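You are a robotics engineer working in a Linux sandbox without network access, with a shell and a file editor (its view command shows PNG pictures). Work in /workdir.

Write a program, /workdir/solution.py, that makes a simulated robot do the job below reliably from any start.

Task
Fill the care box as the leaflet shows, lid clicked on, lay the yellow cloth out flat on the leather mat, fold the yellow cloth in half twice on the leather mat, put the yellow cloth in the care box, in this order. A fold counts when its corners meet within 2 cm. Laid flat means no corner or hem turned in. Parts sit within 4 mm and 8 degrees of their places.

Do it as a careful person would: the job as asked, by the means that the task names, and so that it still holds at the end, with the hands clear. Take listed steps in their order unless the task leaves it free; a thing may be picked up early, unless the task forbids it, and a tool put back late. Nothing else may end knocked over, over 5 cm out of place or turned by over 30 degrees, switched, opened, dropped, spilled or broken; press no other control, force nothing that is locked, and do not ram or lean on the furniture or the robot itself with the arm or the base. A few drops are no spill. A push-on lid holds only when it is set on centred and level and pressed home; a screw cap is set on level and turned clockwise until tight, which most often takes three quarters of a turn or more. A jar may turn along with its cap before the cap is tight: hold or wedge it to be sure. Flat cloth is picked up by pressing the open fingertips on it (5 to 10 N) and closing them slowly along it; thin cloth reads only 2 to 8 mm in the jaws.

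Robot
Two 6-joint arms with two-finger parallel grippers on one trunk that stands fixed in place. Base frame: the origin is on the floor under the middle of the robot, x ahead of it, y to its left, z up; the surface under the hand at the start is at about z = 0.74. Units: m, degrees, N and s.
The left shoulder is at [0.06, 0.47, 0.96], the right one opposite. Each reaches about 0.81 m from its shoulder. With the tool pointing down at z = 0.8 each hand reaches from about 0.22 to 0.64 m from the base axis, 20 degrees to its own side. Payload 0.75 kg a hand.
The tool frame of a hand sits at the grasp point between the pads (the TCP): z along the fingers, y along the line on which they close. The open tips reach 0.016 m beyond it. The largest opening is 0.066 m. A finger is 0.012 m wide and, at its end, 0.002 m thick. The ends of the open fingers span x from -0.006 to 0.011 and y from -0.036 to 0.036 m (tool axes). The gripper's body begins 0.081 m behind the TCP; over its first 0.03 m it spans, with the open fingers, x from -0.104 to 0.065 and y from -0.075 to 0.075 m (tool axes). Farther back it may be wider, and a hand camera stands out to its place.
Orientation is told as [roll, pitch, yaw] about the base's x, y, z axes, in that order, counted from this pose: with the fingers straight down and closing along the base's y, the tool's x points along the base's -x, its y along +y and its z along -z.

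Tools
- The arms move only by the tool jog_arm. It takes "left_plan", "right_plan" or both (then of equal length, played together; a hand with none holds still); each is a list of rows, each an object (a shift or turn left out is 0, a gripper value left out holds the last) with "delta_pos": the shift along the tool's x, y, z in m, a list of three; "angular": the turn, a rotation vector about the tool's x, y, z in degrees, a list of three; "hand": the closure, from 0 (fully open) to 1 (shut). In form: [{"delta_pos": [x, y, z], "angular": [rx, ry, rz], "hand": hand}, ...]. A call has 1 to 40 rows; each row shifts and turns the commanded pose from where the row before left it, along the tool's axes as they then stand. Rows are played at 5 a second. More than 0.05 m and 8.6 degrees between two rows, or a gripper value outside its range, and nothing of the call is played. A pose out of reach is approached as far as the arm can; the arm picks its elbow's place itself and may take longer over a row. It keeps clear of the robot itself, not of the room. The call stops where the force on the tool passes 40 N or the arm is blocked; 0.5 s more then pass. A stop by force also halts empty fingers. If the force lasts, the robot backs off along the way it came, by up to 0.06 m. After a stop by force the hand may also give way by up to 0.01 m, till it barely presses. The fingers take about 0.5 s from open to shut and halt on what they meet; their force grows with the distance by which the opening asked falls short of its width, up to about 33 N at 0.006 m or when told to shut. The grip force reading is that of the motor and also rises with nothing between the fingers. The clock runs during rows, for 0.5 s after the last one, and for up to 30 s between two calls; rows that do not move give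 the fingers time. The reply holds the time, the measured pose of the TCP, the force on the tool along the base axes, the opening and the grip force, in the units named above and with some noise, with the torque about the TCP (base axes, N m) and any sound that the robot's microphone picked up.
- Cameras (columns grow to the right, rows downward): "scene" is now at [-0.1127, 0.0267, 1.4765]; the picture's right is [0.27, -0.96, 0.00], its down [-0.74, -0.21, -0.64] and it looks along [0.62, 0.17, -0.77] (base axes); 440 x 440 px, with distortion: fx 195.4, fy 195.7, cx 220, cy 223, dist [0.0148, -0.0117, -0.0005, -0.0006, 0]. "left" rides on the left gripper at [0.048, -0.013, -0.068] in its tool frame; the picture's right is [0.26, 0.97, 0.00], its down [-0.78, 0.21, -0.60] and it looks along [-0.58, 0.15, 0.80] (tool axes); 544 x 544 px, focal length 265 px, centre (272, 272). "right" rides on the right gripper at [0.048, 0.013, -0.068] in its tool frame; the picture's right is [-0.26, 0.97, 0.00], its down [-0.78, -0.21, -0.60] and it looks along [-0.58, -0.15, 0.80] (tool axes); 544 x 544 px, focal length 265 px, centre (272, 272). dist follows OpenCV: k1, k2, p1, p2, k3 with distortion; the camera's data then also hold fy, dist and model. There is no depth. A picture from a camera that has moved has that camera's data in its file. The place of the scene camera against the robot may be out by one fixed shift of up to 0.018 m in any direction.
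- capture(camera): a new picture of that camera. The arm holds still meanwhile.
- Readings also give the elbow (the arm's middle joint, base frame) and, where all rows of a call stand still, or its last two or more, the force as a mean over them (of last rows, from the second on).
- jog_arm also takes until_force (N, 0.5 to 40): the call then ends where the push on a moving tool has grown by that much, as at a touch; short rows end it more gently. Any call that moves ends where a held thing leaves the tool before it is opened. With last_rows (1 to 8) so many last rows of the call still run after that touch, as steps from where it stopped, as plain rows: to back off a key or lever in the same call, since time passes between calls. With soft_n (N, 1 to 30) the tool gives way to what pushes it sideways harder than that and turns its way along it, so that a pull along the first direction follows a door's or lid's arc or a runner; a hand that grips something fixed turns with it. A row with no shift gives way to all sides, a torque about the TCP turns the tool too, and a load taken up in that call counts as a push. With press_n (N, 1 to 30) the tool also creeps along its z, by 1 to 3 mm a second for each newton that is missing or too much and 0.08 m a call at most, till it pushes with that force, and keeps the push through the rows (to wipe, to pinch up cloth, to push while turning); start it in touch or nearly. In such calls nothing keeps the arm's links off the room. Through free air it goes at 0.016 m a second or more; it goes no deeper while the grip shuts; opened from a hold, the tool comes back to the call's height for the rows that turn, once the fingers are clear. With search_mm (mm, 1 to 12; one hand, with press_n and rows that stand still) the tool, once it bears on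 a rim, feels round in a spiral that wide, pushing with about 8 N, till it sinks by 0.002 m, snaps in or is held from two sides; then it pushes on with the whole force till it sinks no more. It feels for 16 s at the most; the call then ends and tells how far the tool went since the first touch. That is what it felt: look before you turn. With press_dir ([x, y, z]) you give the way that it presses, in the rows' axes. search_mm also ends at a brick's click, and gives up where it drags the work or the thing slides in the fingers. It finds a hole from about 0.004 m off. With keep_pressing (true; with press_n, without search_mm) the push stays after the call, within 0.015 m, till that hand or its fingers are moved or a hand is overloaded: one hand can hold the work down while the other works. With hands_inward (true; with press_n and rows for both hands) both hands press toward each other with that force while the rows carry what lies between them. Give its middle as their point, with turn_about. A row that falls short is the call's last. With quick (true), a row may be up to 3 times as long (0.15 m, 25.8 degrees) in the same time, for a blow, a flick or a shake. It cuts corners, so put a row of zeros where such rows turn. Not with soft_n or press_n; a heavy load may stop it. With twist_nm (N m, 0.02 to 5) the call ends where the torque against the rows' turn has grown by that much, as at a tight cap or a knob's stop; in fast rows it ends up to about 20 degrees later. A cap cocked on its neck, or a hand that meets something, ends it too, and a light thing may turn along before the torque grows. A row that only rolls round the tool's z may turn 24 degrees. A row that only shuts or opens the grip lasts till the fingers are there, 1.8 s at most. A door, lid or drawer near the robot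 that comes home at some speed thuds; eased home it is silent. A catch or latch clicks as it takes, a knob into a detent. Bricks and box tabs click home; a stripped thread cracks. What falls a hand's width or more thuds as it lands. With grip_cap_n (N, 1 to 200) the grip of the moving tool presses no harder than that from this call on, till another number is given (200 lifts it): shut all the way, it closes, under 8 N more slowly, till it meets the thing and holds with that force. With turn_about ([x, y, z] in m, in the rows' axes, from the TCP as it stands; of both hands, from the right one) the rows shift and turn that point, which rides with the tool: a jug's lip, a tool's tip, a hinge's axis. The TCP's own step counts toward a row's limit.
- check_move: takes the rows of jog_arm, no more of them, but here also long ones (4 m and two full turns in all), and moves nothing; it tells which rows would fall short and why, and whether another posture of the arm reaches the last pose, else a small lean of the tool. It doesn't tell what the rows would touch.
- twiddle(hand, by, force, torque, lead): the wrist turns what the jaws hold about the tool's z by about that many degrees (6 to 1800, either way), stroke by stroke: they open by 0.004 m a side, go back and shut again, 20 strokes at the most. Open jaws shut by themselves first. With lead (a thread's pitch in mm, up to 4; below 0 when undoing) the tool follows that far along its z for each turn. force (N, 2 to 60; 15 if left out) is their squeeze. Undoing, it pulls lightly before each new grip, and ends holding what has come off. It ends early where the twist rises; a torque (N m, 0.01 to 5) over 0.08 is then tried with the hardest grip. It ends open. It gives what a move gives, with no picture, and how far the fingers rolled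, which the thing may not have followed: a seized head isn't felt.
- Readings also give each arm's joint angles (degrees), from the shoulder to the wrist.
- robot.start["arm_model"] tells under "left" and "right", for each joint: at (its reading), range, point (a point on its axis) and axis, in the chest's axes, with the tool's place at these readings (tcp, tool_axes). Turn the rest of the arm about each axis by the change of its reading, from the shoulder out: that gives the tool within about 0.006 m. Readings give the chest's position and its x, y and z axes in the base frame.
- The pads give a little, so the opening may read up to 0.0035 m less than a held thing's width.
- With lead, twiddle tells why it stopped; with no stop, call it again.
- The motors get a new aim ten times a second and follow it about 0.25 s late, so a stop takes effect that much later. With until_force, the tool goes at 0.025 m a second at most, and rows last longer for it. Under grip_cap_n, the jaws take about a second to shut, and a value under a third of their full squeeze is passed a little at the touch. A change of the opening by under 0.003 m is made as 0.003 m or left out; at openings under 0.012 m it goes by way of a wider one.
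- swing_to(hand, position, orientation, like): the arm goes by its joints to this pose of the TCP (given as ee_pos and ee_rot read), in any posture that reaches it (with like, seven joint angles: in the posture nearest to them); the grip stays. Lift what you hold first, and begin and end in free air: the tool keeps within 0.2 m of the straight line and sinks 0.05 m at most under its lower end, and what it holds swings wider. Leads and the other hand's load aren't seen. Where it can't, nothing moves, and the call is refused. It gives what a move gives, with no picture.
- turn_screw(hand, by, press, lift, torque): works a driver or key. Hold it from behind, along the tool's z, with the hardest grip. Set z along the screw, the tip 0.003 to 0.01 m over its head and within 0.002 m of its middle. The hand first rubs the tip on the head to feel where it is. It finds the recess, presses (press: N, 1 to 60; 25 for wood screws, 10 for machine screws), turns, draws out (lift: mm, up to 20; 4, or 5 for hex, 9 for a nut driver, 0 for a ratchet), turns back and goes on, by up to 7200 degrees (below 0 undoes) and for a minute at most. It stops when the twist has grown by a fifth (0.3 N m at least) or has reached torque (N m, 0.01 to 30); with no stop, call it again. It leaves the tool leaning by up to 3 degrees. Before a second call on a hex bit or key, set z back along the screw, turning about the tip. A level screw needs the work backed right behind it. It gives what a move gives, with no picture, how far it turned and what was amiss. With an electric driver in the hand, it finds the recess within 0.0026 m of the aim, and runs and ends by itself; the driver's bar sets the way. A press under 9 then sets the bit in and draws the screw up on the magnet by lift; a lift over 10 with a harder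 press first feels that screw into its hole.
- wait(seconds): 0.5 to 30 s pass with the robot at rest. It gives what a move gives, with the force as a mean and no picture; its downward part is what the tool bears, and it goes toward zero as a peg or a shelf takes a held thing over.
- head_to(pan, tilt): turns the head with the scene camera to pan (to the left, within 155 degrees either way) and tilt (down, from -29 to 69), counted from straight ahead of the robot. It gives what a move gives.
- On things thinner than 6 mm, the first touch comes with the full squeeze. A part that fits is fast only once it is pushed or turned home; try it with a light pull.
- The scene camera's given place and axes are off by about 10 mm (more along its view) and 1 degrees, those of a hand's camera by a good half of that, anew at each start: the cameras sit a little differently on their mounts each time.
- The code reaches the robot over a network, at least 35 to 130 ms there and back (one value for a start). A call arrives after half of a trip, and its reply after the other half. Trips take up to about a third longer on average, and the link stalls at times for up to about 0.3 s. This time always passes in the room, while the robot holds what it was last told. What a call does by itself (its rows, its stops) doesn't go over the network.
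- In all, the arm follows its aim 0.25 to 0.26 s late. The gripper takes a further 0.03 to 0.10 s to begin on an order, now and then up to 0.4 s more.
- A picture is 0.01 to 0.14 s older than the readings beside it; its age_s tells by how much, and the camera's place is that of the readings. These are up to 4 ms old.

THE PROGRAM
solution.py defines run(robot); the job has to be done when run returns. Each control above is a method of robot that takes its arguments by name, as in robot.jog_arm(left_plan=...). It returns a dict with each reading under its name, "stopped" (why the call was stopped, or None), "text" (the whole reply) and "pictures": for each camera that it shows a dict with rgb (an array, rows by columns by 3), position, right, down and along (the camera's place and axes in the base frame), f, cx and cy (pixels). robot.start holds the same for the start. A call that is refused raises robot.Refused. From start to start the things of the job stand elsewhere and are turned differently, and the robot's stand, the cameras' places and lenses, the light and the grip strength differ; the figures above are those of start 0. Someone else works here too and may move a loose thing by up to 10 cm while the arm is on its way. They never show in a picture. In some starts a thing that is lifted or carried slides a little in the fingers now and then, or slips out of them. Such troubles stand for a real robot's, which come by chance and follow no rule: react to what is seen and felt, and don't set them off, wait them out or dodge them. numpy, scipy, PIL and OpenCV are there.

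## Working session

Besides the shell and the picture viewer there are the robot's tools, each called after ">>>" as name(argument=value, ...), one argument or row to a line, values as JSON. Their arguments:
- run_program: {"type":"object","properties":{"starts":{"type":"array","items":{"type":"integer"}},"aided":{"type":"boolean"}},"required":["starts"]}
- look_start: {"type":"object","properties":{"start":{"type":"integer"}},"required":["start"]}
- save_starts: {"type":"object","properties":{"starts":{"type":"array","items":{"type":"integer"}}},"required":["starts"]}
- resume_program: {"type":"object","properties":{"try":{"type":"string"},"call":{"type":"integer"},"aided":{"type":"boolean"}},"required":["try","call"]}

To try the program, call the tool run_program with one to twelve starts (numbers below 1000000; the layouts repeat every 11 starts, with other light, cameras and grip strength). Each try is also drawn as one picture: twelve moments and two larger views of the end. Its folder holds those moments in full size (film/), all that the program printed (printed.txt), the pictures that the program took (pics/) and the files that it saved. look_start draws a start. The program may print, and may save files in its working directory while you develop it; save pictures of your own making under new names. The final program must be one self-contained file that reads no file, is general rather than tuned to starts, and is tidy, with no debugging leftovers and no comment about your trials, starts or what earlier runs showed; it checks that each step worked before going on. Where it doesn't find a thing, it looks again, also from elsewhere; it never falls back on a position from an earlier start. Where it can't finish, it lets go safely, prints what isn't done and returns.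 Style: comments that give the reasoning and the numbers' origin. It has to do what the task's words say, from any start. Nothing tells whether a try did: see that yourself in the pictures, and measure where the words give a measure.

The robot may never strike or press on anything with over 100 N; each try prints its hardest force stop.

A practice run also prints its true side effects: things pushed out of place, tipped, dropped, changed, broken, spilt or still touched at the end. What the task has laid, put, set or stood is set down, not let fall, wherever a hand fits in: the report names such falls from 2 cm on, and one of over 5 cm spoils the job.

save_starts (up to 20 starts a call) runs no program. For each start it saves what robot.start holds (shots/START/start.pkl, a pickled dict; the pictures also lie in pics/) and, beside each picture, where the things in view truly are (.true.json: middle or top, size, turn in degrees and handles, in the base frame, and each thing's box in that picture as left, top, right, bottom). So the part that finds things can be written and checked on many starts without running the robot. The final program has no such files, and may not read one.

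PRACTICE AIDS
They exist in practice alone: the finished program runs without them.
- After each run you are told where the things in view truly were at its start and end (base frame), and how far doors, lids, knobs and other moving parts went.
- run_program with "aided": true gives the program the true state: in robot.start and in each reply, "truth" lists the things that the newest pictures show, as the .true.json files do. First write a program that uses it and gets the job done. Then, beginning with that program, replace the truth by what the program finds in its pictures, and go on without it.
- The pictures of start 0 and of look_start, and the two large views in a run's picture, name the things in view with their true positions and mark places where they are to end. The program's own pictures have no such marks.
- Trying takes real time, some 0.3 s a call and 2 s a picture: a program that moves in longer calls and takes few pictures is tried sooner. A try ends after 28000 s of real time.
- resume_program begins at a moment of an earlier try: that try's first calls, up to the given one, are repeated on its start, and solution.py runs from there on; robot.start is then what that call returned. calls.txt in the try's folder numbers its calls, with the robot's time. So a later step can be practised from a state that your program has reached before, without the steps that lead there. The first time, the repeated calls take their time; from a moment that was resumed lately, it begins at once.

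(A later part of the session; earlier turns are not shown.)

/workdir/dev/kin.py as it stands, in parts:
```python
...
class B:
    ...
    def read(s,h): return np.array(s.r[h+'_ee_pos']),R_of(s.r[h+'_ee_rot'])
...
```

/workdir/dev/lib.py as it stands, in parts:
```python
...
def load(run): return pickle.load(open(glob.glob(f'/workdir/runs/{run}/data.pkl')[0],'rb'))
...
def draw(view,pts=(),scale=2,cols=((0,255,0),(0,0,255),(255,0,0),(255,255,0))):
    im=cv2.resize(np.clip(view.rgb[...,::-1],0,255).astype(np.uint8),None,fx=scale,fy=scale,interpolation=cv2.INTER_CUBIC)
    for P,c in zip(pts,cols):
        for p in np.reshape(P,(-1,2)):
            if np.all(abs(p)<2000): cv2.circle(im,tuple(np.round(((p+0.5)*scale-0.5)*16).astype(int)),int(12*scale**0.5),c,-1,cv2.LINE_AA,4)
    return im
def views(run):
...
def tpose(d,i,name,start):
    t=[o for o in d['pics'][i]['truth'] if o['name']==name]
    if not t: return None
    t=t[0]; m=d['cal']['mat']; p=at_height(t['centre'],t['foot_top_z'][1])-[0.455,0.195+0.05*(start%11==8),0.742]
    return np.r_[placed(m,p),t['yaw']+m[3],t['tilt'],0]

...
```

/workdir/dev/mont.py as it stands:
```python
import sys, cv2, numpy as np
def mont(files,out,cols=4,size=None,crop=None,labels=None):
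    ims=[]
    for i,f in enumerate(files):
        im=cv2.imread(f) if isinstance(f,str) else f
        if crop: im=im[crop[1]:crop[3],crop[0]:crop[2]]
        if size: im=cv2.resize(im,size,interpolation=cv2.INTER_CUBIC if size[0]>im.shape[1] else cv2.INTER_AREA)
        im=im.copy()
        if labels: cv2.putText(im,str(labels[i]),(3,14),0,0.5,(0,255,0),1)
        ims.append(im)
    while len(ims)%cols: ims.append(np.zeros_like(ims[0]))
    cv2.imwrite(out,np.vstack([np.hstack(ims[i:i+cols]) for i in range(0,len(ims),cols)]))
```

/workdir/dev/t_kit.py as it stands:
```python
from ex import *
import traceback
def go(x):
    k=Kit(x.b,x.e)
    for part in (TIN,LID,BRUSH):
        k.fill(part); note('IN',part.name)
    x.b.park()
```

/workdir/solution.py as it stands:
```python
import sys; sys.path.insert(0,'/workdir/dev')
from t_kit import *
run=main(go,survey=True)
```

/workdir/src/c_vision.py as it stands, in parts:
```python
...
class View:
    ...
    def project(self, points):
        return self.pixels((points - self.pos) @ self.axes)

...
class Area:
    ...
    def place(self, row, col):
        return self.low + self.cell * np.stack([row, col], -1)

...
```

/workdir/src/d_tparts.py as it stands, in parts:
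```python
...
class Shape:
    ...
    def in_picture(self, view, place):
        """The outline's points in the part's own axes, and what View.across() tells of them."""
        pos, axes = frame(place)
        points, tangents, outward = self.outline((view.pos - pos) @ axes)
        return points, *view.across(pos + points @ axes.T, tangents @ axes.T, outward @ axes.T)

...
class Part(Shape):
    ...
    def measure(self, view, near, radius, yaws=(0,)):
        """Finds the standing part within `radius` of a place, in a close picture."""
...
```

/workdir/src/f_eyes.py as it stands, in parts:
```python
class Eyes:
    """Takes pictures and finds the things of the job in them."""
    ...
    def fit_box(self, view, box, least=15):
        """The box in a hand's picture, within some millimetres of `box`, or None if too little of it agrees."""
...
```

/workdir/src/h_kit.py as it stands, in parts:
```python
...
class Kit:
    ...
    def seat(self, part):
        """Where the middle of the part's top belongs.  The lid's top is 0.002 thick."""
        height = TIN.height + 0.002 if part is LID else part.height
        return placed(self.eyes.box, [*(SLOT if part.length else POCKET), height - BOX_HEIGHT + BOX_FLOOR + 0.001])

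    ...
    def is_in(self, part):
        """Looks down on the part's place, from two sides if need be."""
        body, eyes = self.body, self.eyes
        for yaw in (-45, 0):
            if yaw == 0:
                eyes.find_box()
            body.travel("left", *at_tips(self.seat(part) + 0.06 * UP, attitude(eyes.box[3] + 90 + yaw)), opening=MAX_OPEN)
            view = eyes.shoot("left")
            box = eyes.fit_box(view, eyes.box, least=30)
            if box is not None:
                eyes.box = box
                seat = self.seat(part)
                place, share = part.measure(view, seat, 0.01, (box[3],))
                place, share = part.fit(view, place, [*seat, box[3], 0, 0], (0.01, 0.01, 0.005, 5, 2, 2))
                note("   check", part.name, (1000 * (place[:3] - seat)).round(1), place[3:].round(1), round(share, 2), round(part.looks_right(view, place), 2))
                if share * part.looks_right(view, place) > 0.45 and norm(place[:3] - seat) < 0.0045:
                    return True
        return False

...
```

```bash
cd /workdir && cat > dev/t_in.py <<'E'
import sys; sys.path.insert(0,'/workdir/dev')
from lib import *
ims=[]
for run in ('056_start7','056_start8','056_start9'):
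    d,V=views(run); s=int(run.split('start')[1])
    for i in [k for k,p in enumerate(d['pics']) if p['tag'].endswith('is_in')][1:3]:
        v=V(i); e=Eyes.__new__(Eyes); e.mat=d['cal']['mat']; t=tpose(d,i,'care box',s); e.box=box=e.fit_box(v,t)
        k=Kit(None,e); seat=k.seat(LID); place,share=LID.measure(v,seat,0.01); p2,s2=LID.fit(v,np.r_[seat,0,0,0],[*seat,0,0,0],(0.002,0.002,0.002,5,1,1))
        print(run,i,((place[:3]-seat)*1000).round(1),round(share,2),((p2[:3]-seat)*1000).round(1),round(s2,2))
        c=v.project(seat).astype(int); ims.append(np.pad(draw(v,[LID.in_picture(v,place)[1][::2],LID.in_picture(v,p2)[1][::2]],2),((200,200),(200,200),(0,0)))[2*c[1]+20:2*c[1]+380,2*c[0]+20:2*c[0]+380])
mont(ims[:5],'/workdir/dev/m.png',cols=5,size=(300,300))
E
python3 dev/t_in.py
```

```text
056_start7 40 [0.6 0.1 0.3] 0.75 [-0.3  0.6  1.6] 0.44
056_start7 43 [0.9 0.1 0.6] 0.78 [ 0.5 -0.1  2.4] 0.83
056_start8 35 [ 1.1  0.3 -0.3] 0.78 [-0.3  0.9  2. ] 0.5
056_start8 38 [1.2 0.3 0.3] 0.73 [-1.2 -0.4  1.8] 0.67
056_start9 43 [ 1.3  0.5 -0.1] 0.84 [0.4 0.8 1.2] 0.41
056_start9 52 [0.4 0.1 1.4] 0.64 [ 1.8  1.8 -2. ] 0.55
```

View /workdir/dev/m.png

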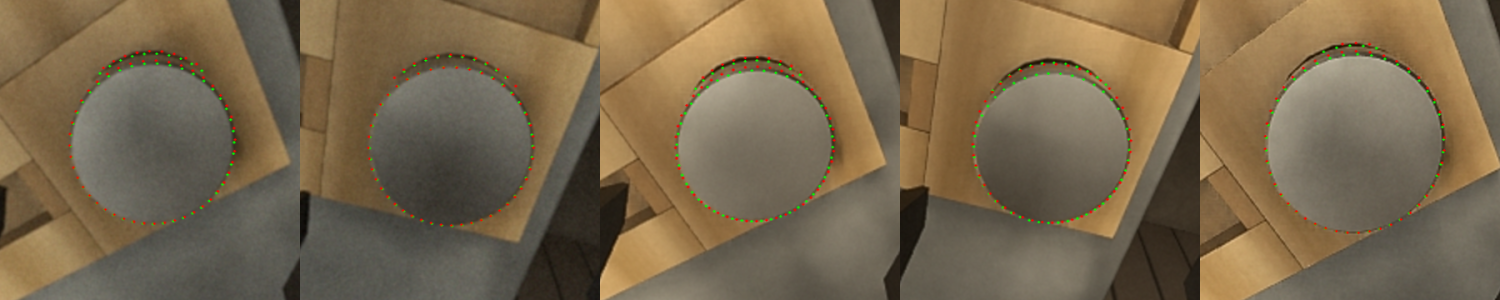

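```bash
cd /workdir && python3 - <<'E'
f='/workdir/src/h_kit.py'; s=open(f).read()
s=s.replace('''                place, share = part.fit(view, place, [*seat, box[3], 0, 0], (0.01, 0.01, 0.005, 5, 2, 2))
''','')
open(f,'w').write(s)
import pickle,glob
for r in ('019','020','021','025','040','044','051'):
    d=pickle.load(open(glob.glob(f'/workdir/runs/{r}_*/data.pkl')[0],'rb')); print(r,[(i,p['cam'][0],p['tag'][:8]) for i,p in enumerate(d['pics']) if p['cam']!='scene'])
E
for r in 019 021 040 044 051; do echo "--- $r"; sed -n '/def go/,$p' runs/${r}_start0/solution.py | head -32 | cut -c1-260; done
```

```text
019 [(1, 'r', 'pressed'), (2, 'r', 'closed'), (3, 'r', 'top')]
020 [(1, 'r', ''), (2, 'l', ''), (3, 'l', 'pressed'), (4, 'l', 'closed'), (5, 'r', 'pressed'), (6, 'r', 'closed')]
021 [(3, 'l', ''), (4, 'r', ''), (5, 'l', 'top')]
025 [(5, 'l', 'top')]
040 [(4, 'l', 'top')]
044 [(3, 'l', 'top')]
051 [(1, 'l', 'top'), (5, 'l', 'top')]
--- 019
def go(x):
    b,e=x.b,x.e; h='right'
    for k in(dict(),dict(sweep=2,n=9),dict(roll=-1)):
        C=x.cloth('start')
        ok=pinch(x,h,C[3][:2]+0.034*heading(-72)[:2]+0.012*heading(22)[:2],18,w=0.05,cap=True,press=7,**k)
        if ok: break
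        release(x,[h])
    else: return
    b.move(h,x.P(h,[0.335,-0.17,0.77],18),x.P(h,[0.33,-0.07,0.77],0),x.P(h,[0.33,0.0,0.755],0),x.P(h,[0.325,0.02,0.745],0),step=0.02)
    release(x,[h],0.05); x.r.tag='top'; v=e.look('right',[0.4,-0.08,0.74],0.3); b.park(); C=x.cloth('D moved')
    print(np.array([tipdir(x,v,c) for c in C]).round().tolist())
run=main(go)
--- 021
def go(x):
    b,e=x.b,x.e
    b.move_both(two(x,0.56,1.0,0.18,0.19),step=0.02); x.cloth('touch')
    b.move_both(two(x,0.47,0.91,0.18,0.19),step=0.02); x.cloth('half')
    b.move_both(two(x,0.36,0.8,0.18,0.19),two(x,0.30,0.765,0.18,0.19),step=0.02); b.settle(*HANDS,within=0.003);x.cloth('low')
    b.move_both(two(x,0.285,0.75,0.18,0.19),step=0.01); b.settle(*HANDS,within=0.002); x.cap('left'); x.cap('right')
    release(x,HANDS,0.05); x.r.tag='top'; e.look('left',[0.43,0.18,0.74],0.36); b.park(); x.cloth('laid')
run=main(go)
--- 040
def go(x):
    J=nextjob(); b,e=x.b,x.e; C=quiet(x)
    L,Rr=(C[0]+C[3])/2,(C[1]+C[2])/2; u=unit(at_height(L-Rr,0)); yaw=bearing(u); v=np.cross(UP,u); inn=J.get('inn',0.02); w=J.get('w',0.05); g=J.get('g',200)
    ok=[pinch(x,'left',L-inn*u,yaw-180,w=w,press=7,zt=0.743,gcap=g),pinch(x,'right',Rr+(inn-0.003)*u+0.003*v,yaw,w=w,press=7,zt=0.743,least=J.get('least',24),gcap=g)]
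    D=quiet(x); print('intake',((D-C)@v*1000).round())
    if not all(ok): return
    laydown(x,HANDS,v,45,end=0.016,back=0.05,th0=20)
    letgo(x,HANDS); b.set_opening(HANDS,0.066); top(x,'top',c=(0.45,0.17)); b.park(); C=x.cloth('fold'); gaps(C,[(0,3),(1,2)])
run=main(go)
--- 044
def go(x):
    J=nextjob(); b,e=x.b,x.e; C=quiet(x); h='left'
    L,Rr=(C[0]+C[3])/2,(C[1]+C[2])/2; u=unit(at_height(L-Rr,0)); v=np.cross(UP,u)
    p=Rr+J.get('a',0.07)*v; d=u
    if not edgegrip(x,h,p,d,w=J.get('w',0.044),cap=False): return
    D=x.cloth('pinched'); R0=b.pose(h)[1]; L=(D[0]+D[3])/2
    d1=-u; R1=rot(np.radians(45)*np.cross(UP,-d1))@R0
    p1=at_height(L+J.get('a',0.07)*v+J['s']*d1,0.757); way=carry(x,h,p1,R1,J.get('H',0.08))
    b.move(h,*way,step=0.015); x.cloth('end'); print('tip',b.fingertips(h),p1)
    letgo(x,[h],0.03); b.set_opening([h],0.066); top(x,'top',c=(0.45,0.22),dist=0.3); b.park(); C=x.cloth('fold'); gaps(C,[(0,3),(1,2),(0,1)])
run=main(go)
--- 051
def go(x):
    J=nextjob(); b,e=x.b,x.e; C=quiet(x); h='left'
    tray=np.array([0.415,0.504,0.745])+x.e.mat[:3]-[0.455,0.195,0.742]
    spin(x,h,[0.416,0.243,0],[0.416,0.19,0],-125,180,press=J['p'])
    v=top(x,'top',c=(0.42,0.2),dist=0.3); C=x.cloth('turned'); gaps(C,[(0,3),(1,2),(0,1),(2,3)])
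    ys=np.arange(0.36,0.1,-0.001); m=sample(v.mask('cloth'),v.project(np.stack([0*ys+0.416,ys,0*ys+0.748],1)))
    p=np.array([0.416,ys[np.argmax(m>0.5)],0]); print(p)
    scoop(x,h,p,[0,-1,0],lean=45,w=0.035,run=0.028,before=0.008,cap=False)
    P=lambda p,R:(np.array(p)-TIP*R[:,2],R); xx=tray[0]; ty=tray[1]; A=attitude
    way=[[P([xx,p[1]+0.02,0.785],A(0,45,-90)),P([xx,ty-0.05,0.785],A(0,45,-90))],[P([xx,ty+0.02,0.78],A(0,45,-90)),P([xx,ty+0.062,0.762],A(0,40,-90))]]
    for w in way: b.move(h,*w,step=0.015); x.cloth('way')
    letgo(x,[h],0.025); b.set_opening([h],0.066); top(x,'top',c=tray,dist=0.3); b.park(); C=x.cloth('in'); gaps(C,[(0,3),(1,2),(0,1),(2,3)])
run=main(go)
```

```bash
cd /workdir; ls; ls src dev; wc -l src/*.py; cat src/a_geometry.py src/b_motion.py
```

```text
dev
pics
runs
shots
solution.py
src
start0
dev:
__pycache__
base.py
boxgeo.py
cal
cal_edges.pkl
cal_old
ex.py
fing.py
fit1.py
fit2.py
fit3.py
ik2.py
kin.py
lg.py
lib.py
ls.py
m.png
m1.png
m2.png
m3.png
mont.py
ortho.py
ov.py
pm.py
pv.py
queue.txt
sag.py
t_box.py
t_c.py
t_cal.py
t_cal2.py
t_cal3.py
t_drag.py
t_f.py
t_flip.py
t_i.py
t_id.py
t_id2.py
t_id3.py
t_in.py
t_items.py
t_k.py
t_k2.py
t_kit.py
t_l.py
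t_o.py
t_p.py
t_q.py
t_r.py
t_reg.py
t_s.py
t_x.py
t_z.py

src:
a_geometry.py
b_motion.py
c_vision.py
d_things.py
d_tparts.py
e_survey.py
f_eyes.py
g_cloth_vision.py
h_kit.py
   99 src/a_geometry.py
  282 src/b_motion.py
  257 src/c_vision.py
   85 src/d_things.py
  197 src/d_tparts.py
  107 src/e_survey.py
  151 src/f_eyes.py
   70 src/g_cloth_vision.py
  385 src/h_kit.py
 1633 total
import copy
import itertools

import cv2
import numpy as np
from scipy import ndimage
from scipy.optimize import least_squares
from scipy.spatial.transform import Rotation

# ----------------------------------------------------------------------------
# Geometry helpers.  Lengths are metres, angles degrees unless a name says rad.
# ----------------------------------------------------------------------------
UP = np.array([0.0, 0.0, 1.0])
FINGERS_DOWN = np.diag([-1.0, 1.0, -1.0])      # tool axes at roll, pitch, yaw = 0
HANDS = ("left", "right")
TIP = 0.016                                    # fingertips beyond the TCP
PAD = np.array([0.004, 0.0, TIP])              # the middle between the fingertips, in tool axes
MAX_OPEN = 0.066


class Trouble(Exception):
    """A step cannot be finished."""


class Miss(Exception):
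    """One attempt at a step went wrong; the step is begun again."""


def rot(vec_rad):
    """Rotation matrix of a rotation vector."""
    x, y, z = vec_rad
    angle = np.sqrt(x * x + y * y + z * z)
    if angle < 1e-12:
        return np.eye(3)
    k = np.array([[0, -z, y], [z, 0, -x], [-y, x, 0]]) / angle
    return np.eye(3) + np.sin(angle) * k + (1 - np.cos(angle)) * k @ k


def rot_vec(matrix):
    return Rotation.from_matrix(matrix).as_rotvec()


def about_z(deg):
    c, s = np.cos(np.radians(deg)), np.sin(np.radians(deg))
    return np.array([[c, -s, 0], [s, c, 0], [0, 0, 1.0]])


def about_y(deg):
    c, s = np.cos(np.radians(deg)), np.sin(np.radians(deg))
    return np.array([[c, 0, s], [0, 1.0, 0], [-s, 0, c]])


def heading(deg):
    """Level unit vector."""
    return about_z(deg)[:, 0]


def bearing(vec):
    return np.degrees(np.arctan2(vec[1], vec[0]))


def wrap(deg, period=360.0):
    return (deg + period / 2) % period - period / 2


def norm(vec):
    return float(np.linalg.norm(vec))


def unit(vec):
    return np.asarray(vec, float) / max(norm(vec), 1e-12)


def at_height(point, z):
    return np.array([point[0], point[1], z])


def attitude(yaw, tilt=0.0, toward=0.0):
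    """Tool axes: turned by yaw, then leant so that the fingers point `toward`."""
    return about_z(toward) @ about_y(-tilt) @ about_z(yaw - toward) @ FINGERS_DOWN


def attitude_parts(axes):
    """The inverse of attitude()."""
    tilt = np.degrees(np.arccos(np.clip(-axes[2, 2], -1, 1)))
    toward = bearing(axes[:, 2])
    upright = about_z(toward) @ about_y(tilt) @ about_z(-toward) @ axes
    return bearing(-upright[:, 0]), tilt, toward


def at_tips(point, axes):
    """The pose that has its fingertips at a point."""
    return np.asarray(point, float) - axes @ PAD, axes


def raised(pose, by):
    return pose[0] + by * UP, pose[1]


# ----------------------------------------------------------------------------
# Arms
# ----------------------------------------------------------------------------
CLEAR_Z = 0.86       # the TCP, and a part that it holds, pass over all that lies about
PARKED = {"left": np.array([0.33, 0.47, 1.08]), "right": np.array([0.33, -0.42, 1.08])}


class Arm:
    """Closed-form model of one arm, and its true pose against the read one.

    The link sizes are those of robot.start["arm_model"].  The true joint angles
    differ from the read ones by an offset each, and the fingers sit a little off
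    the TCP; `offsets` holds these nine numbers, which are fitted to pictures.
    """

    UPPER, UPPER_SKEW = np.hypot(0.06, 0.3), np.degrees(np.arctan2(0.06, 0.3))
    FORE, HAND = 0.3, 0.2
    REACH = 0.588        # shoulder to wrist; straight is 0.606, where the arm is limp

    def __init__(self, side, start):
        self.side = side
        self.sign = -1.0 if side == "left" else 1.0      # the arms mirror each other
        self.shoulder = np.add(start["arm_model"][side]["point"][1], start["chest position"]).round(3)
        self.offsets = np.zeros(9)

    def forward(self, q):
        base = about_z(self.sign * q[0])
        fore = base @ about_y(q[1] + q[2])
        axes = fore @ about_z(self.sign * q[3]) @ about_y(q[4]) @ about_z(self.sign * q[5])
        elbow = self.shoulder + self.UPPER * (base @ about_y(q[1] + self.UPPER_SKEW))[:, 2]
        return elbow + self.FORE * fore[:, 2] + self.HAND * axes[:, 2], axes

    def stretch(self, pos, axes):
        """Distance from the shoulder to the wrist."""
        return norm(pos - self.HAND * axes[:, 2] - self.shoulder)

    def inverse(self, pos, axes):
        """Joint angles with the elbow up and the forearm rolled by less than a quarter turn."""
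        wrist = pos - self.HAND * axes[:, 2] - self.shoulder
        a, b = self.UPPER, self.FORE
        bend = np.arccos(np.clip((wrist @ wrist - a * a - b * b) / (2 * a * b), -1, 1))
        upper = np.degrees(np.arctan2(np.hypot(wrist[0], wrist[1]), wrist[2])
                           - np.arctan2(b * np.sin(bend), a + b * np.cos(bend)))
        bend = np.degrees(bend)
        m = (about_z(bearing(wrist)) @ about_y(upper + bend)).T @ axes
        roll = wrap(bearing(m[:, 2]), 180)
        m = about_z(-roll) @ m
        return np.array([self.sign * bearing(wrist), upper - self.UPPER_SKEW, bend + self.UPPER_SKEW,
                         self.sign * roll, bearing([m[2, 2], m[0, 2]]), self.sign * bearing([m[1, 1], m[1, 0]])])

    def shifted(self, pos, axes, by):
        """The pose after each joint has turned `by` further."""
        q = self.inverse(pos, axes)
        (p0, a0), (p1, a1) = self.forward(q), self.forward(q + by)
        return pos + p1 - p0, a1 @ a0.T @ axes

    def true_pose(self, pos, axes):
        pos, axes = self.shifted(pos, axes, self.offsets[:6])
        return pos + axes @ self.offsets[6:], axes

    def read_pose(self, pos, axes):
        return self.shifted(pos - axes @ self.offsets[6:], axes, -self.offsets[:6])

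    def outward(self, pos):
        """Bearing of a place from the shoulder."""
        return bearing(np.asarray(pos)[:2] - self.shoulder[:2])

    def reaches(self, pos, axes):
        """Within reach, with some degrees to spare.  The wrist may be straight only in the arm's plane."""
        q = self.inverse(pos, axes)
        return (0.2 < self.stretch(pos, axes) <= self.REACH and q[4] < 120 and abs(q[5]) < 168
                and abs(q[3]) < (70 if q[4] > 15 else 3))

    def leaning(self, tip, yaw, level=False, least=0.0, most=70.0):
        """The most upright tool axes that bring the fingertips to `tip`.

        With `level` the hand leans about its closing line only, so that both
        fingertips are equally high.
        """
        toward = self.outward(tip)
        if level:
            toward = yaw if abs(wrap(yaw - toward)) <= 90 else yaw + 180
        for tilt in np.arange(least, most + 0.1, 1.0):
            axes = attitude(yaw, tilt, toward)
            if self.stretch(tip - TIP * axes[:, 2], axes) <= self.REACH:
                break
        return axes


class Body:
    """Moves the hands between true poses.

    jog_arm takes steps from the commanded pose, so that pose is tracked here.
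    Each joint's command leads the way it goes by its friction (`lead`, -1 to 1),
    and carries a `trim` for what the readings show to be left over.
    """

    def __init__(self, robot):
        self.robot = robot
        self.state, self.heard = robot.start, ""
        self.arms = {h: Arm(h, robot.start) for h in HANDS}
        self.command, self.aim, self.trim, self.lead, self.angles, self.pressed_at = {}, {}, {}, {}, {}, {}
        for hand in HANDS:
            self.resync(hand)

    def reading(self, hand):
        turn = Rotation.from_euler("xyz", self.state[hand + "_ee_rot"], degrees=True)
        return np.array(self.state[hand + "_ee_pos"]), turn.as_matrix() @ FINGERS_DOWN

    def pose(self, hand):
        return self.arms[hand].true_pose(*self.reading(hand))

    def fingertips(self, hand):
        pos, axes = self.pose(hand)
        return pos + TIP * axes[:, 2]

    def width(self, hand):
        return self.state[hand + "_width"]

    def resync(self, hand):
        """After a stop the command stands where the tool does."""
        self.command[hand] = self.reading(hand)
        self.aim[hand] = self.pose(hand)
        self.angles[hand] = self.arms[hand].inverse(*self.reading(hand))
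        self.trim[hand], self.lead[hand], self.pressed_at[hand] = np.zeros(6), np.zeros(6), np.inf

    def line(self, hand, start, goal, step, turn=7.0, count=None):
        """Poses along a straight line; the roll goes the way the wrist can turn."""
        arm, ends = self.arms[hand], []
        for pos, axes in (start, goal):
            yaw, tilt, toward = attitude_parts(axes)
            out = arm.outward(pos - arm.HAND * axes[:, 2])
            ends.append(np.r_[pos, out + wrap(yaw - out), tilt * heading(toward)[:2]])
        gap = ends[1] - ends[0]
        count = count or int(np.ceil(max(norm(gap[:3]) / step, norm(gap[3:]) / turn, 1)))
        points = [ends[0] + gap * k / count for k in range(1, count + 1)]
        return [(v[:3], attitude(v[3], norm(v[4:]), bearing(v[4:]))) for v in points]

    def rows(self, hand, poses):
        """jog_arm rows for true poses; advances the tracked command."""
        arm, trim, rows = self.arms[hand], self.trim[hand], []
        for pos, axes in poses:
            self.aim[hand] = (pos, axes)
            pos, axes = arm.read_pose(pos, axes)
            angles = arm.inverse(pos, axes) + trim
            self.lead[hand] = np.clip(self.lead[hand] + wrap(angles - self.angles[hand]) / 0.2, -1, 1)
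            self.angles[hand] = angles
            # The shoulder's friction and sag grow with the load, so with the reach.
            out = norm((pos - arm.shoulder)[:2])
            friction = np.array([0.08, 0.1 + 1.1 * out, 0.2, 0.15, 0.15, 0.05])
            sag = np.array([0, max(2.4 * out - 0.55, 0), 0, 0, 0, 0])
            pos, axes = arm.shifted(pos, axes, trim + self.lead[hand] * friction - sag)
            beyond = arm.stretch(pos, axes) - 0.600      # a command out of reach would be lost
            if beyond > 0:
                pos = pos - beyond * unit(pos - arm.HAND * axes[:, 2] - arm.shoulder)
            last_pos, last_axes = self.command[hand]
            shift, turn = last_axes.T @ (pos - last_pos), rot_vec(last_axes.T @ axes)
            shift *= min(1.0, 0.049 / max(norm(shift), 1e-9))         # a row's limits
            turn *= min(1.0, np.radians(8.4) / max(norm(turn), 1e-9))
            self.command[hand] = (last_pos + last_axes @ shift, last_axes @ rot(turn))
            rows.append({"delta_pos": shift.tolist(), "angular": np.degrees(turn).tolist()})
        return rows

    def play(self, plans, **options):
        """Plays rows for one or both hands.  Returns why it was stopped, if it was."""
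        count = max(len(rows) for rows in plans.values())
        for first in range(0, count, 40):
            size = min(40, count - first)
            call = {h + "_plan": (rows[first:first + size] + [{}] * size)[:size] for h, rows in plans.items()}
            self.state = self.robot.jog_arm(**call, **options)
            self.heard += self.state.get("heard") or ""
            if self.state["stopped"]:
                break
        for hand in plans:
            height = self.pose(hand)[0][2]
            sunk = (height - self.aim[hand][0][2]) * UP
            if self.state["stopped"] or norm(self.command[hand][0] - self.reading(hand)[0] + sunk) > 0.04:
                self.resync(hand)
            elif "press_n" in options or height > self.pressed_at[hand] + 0.005:
                # A press moves the command down by itself; how far past the contact shows once the hand has risen.
                self.command[hand] = self.command[hand][0] + sunk, self.command[hand][1]
                self.pressed_at[hand] = np.inf
                if "press_n" in options:
                    self.aim[hand], self.pressed_at[hand] = raised(self.aim[hand], sunk[2]), height
                    self.angles[hand] = self.arms[hand].inverse(*self.arms[hand].read_pose(*self.aim[hand])) + self.trim[hand]
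        return self.state["stopped"]

    def move(self, hand, *way, step=0.04, opening=None, **options):
        """Moves one hand through (position, axes) way points."""
        poses = []
        for pos, axes in way:
            start = poses[-1] if poses else self.aim[hand]
            poses += self.line(hand, start, (np.asarray(pos, float), axes), step)
        rows = self.rows(hand, poses)
        if opening is not None:
            rows[0]["hand"] = 1 - opening / MAX_OPEN
        return self.play({hand: rows}, **options)

    def shift(self, hand, by, **options):
        pos, axes = self.aim[hand]
        return self.move(hand, (pos + by, axes), **options)

    def move_both(self, *way, step=0.03, **options):
        """Moves both hands in step through {hand: (position, axes)} way points."""
        poses, last = {h: [] for h in HANDS}, dict(self.aim)
        for goal in way:
            goal = {h: (np.asarray(goal[h][0], float), goal[h][1]) for h in HANDS}
            count = max(len(self.line(h, last[h], goal[h], step)) for h in HANDS)
            for hand in HANDS:
                poses[hand] += self.line(hand, last[hand], goal[hand], step, count=count)
            last = goal
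        return self.play({h: self.rows(h, poses[h]) for h in HANDS}, **options)

    def settle(self, *hands, within=0.0015, tries=4):
        """Trims the command until the hands are read at their aims."""
        for _ in range(tries):
            plans = {}
            for hand in hands:
                arm, (pos, axes), (now, now_axes) = self.arms[hand], self.aim[hand], self.pose(hand)
                if norm(pos - now) > within or norm(rot_vec(axes @ now_axes.T)) > 7 * within:
                    miss = wrap(arm.inverse(pos, axes) - arm.inverse(now, now_axes))
                    self.trim[hand] = np.clip(self.trim[hand] + 0.8 * miss, -4, 4)
                    plans[hand] = self.rows(hand, [self.aim[hand]])
            if not plans:
                return
            self.play(plans)

    def set_opening(self, hands, opening, rows=1, **options):
        plans = {}
        for hand in hands:
            widths = np.linspace(self.width(hand), opening, rows + 1)[1:]
            plans[hand] = [{"hand": float(np.clip(1 - w / MAX_OPEN, 0, 1))} for w in widths]
        return self.play(plans, **options)

    def shut(self, hand, force):
        """Closes the fingers and returns the width of what they meet."""
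        self.play({hand: [{"hand": 1.0}]}, grip_cap_n=force)
        self.play({hand: [{}]})
        return self.width(hand)

    def press(self, hand, force, rows, **options):
        """Plays rows while the hand presses straight down."""
        down = self.reading(hand)[1].T @ -UP
        return self.play({hand: rows}, press_n=force, press_dir=down.tolist(), **options)

    def lower(self, hand, pose, above=0.004, within=0.001):
        """Comes down to a pose, squaring up the hand a little above it."""
        stopped = self.move(hand, raised(pose, above), step=0.02)
        self.settle(hand, within=within)
        return stopped or self.move(hand, pose, step=0.006)

    def back_off(self, *hands):
        """Lets go without flinging anything, and rises clear."""
        for hand in hands:
            self.set_opening([hand], min(self.width(hand) + 0.014, MAX_OPEN))
            if self.aim[hand][0][2] < CLEAR_Z - 0.01:
                self.move(hand, (at_height(self.aim[hand][0], CLEAR_Z), self.aim[hand][1]), step=0.02)
        self.set_opening(hands, MAX_OPEN, grip_cap_n=200)

    def travel(self, hand, pos, axes, **options):
        """Goes to a pose by way of a height that clears everything on the table."""
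        (now, now_axes), way = self.aim[hand], []
        if norm((pos - now)[:2]) > 0.03 or norm(rot_vec(now_axes.T @ axes)) > 0.3:
            if now[2] < CLEAR_Z - 0.01:
                way.append((at_height(now, CLEAR_Z), now_axes))
            if pos[2] < CLEAR_Z - 0.01:
                way.append((at_height(pos, CLEAR_Z), axes))
        return self.move(hand, *way, (pos, axes), **options)

    def park(self, *hands):
        """Takes the hands out of the scene camera's view of the table."""
        plans = {}
        for hand in hands or HANDS:
            (now, now_axes), goal = self.aim[hand], (PARKED[hand], attitude(0))
            if norm(now - goal[0]) > 0.03:
                above = (at_height(now, max(now[2], CLEAR_Z + 0.04)), now_axes)
                plans[hand] = self.rows(hand, self.line(hand, self.aim[hand], above, 0.04)
                                        + self.line(hand, above, goal, 0.045))
        if plans:
            self.play(plans)
```

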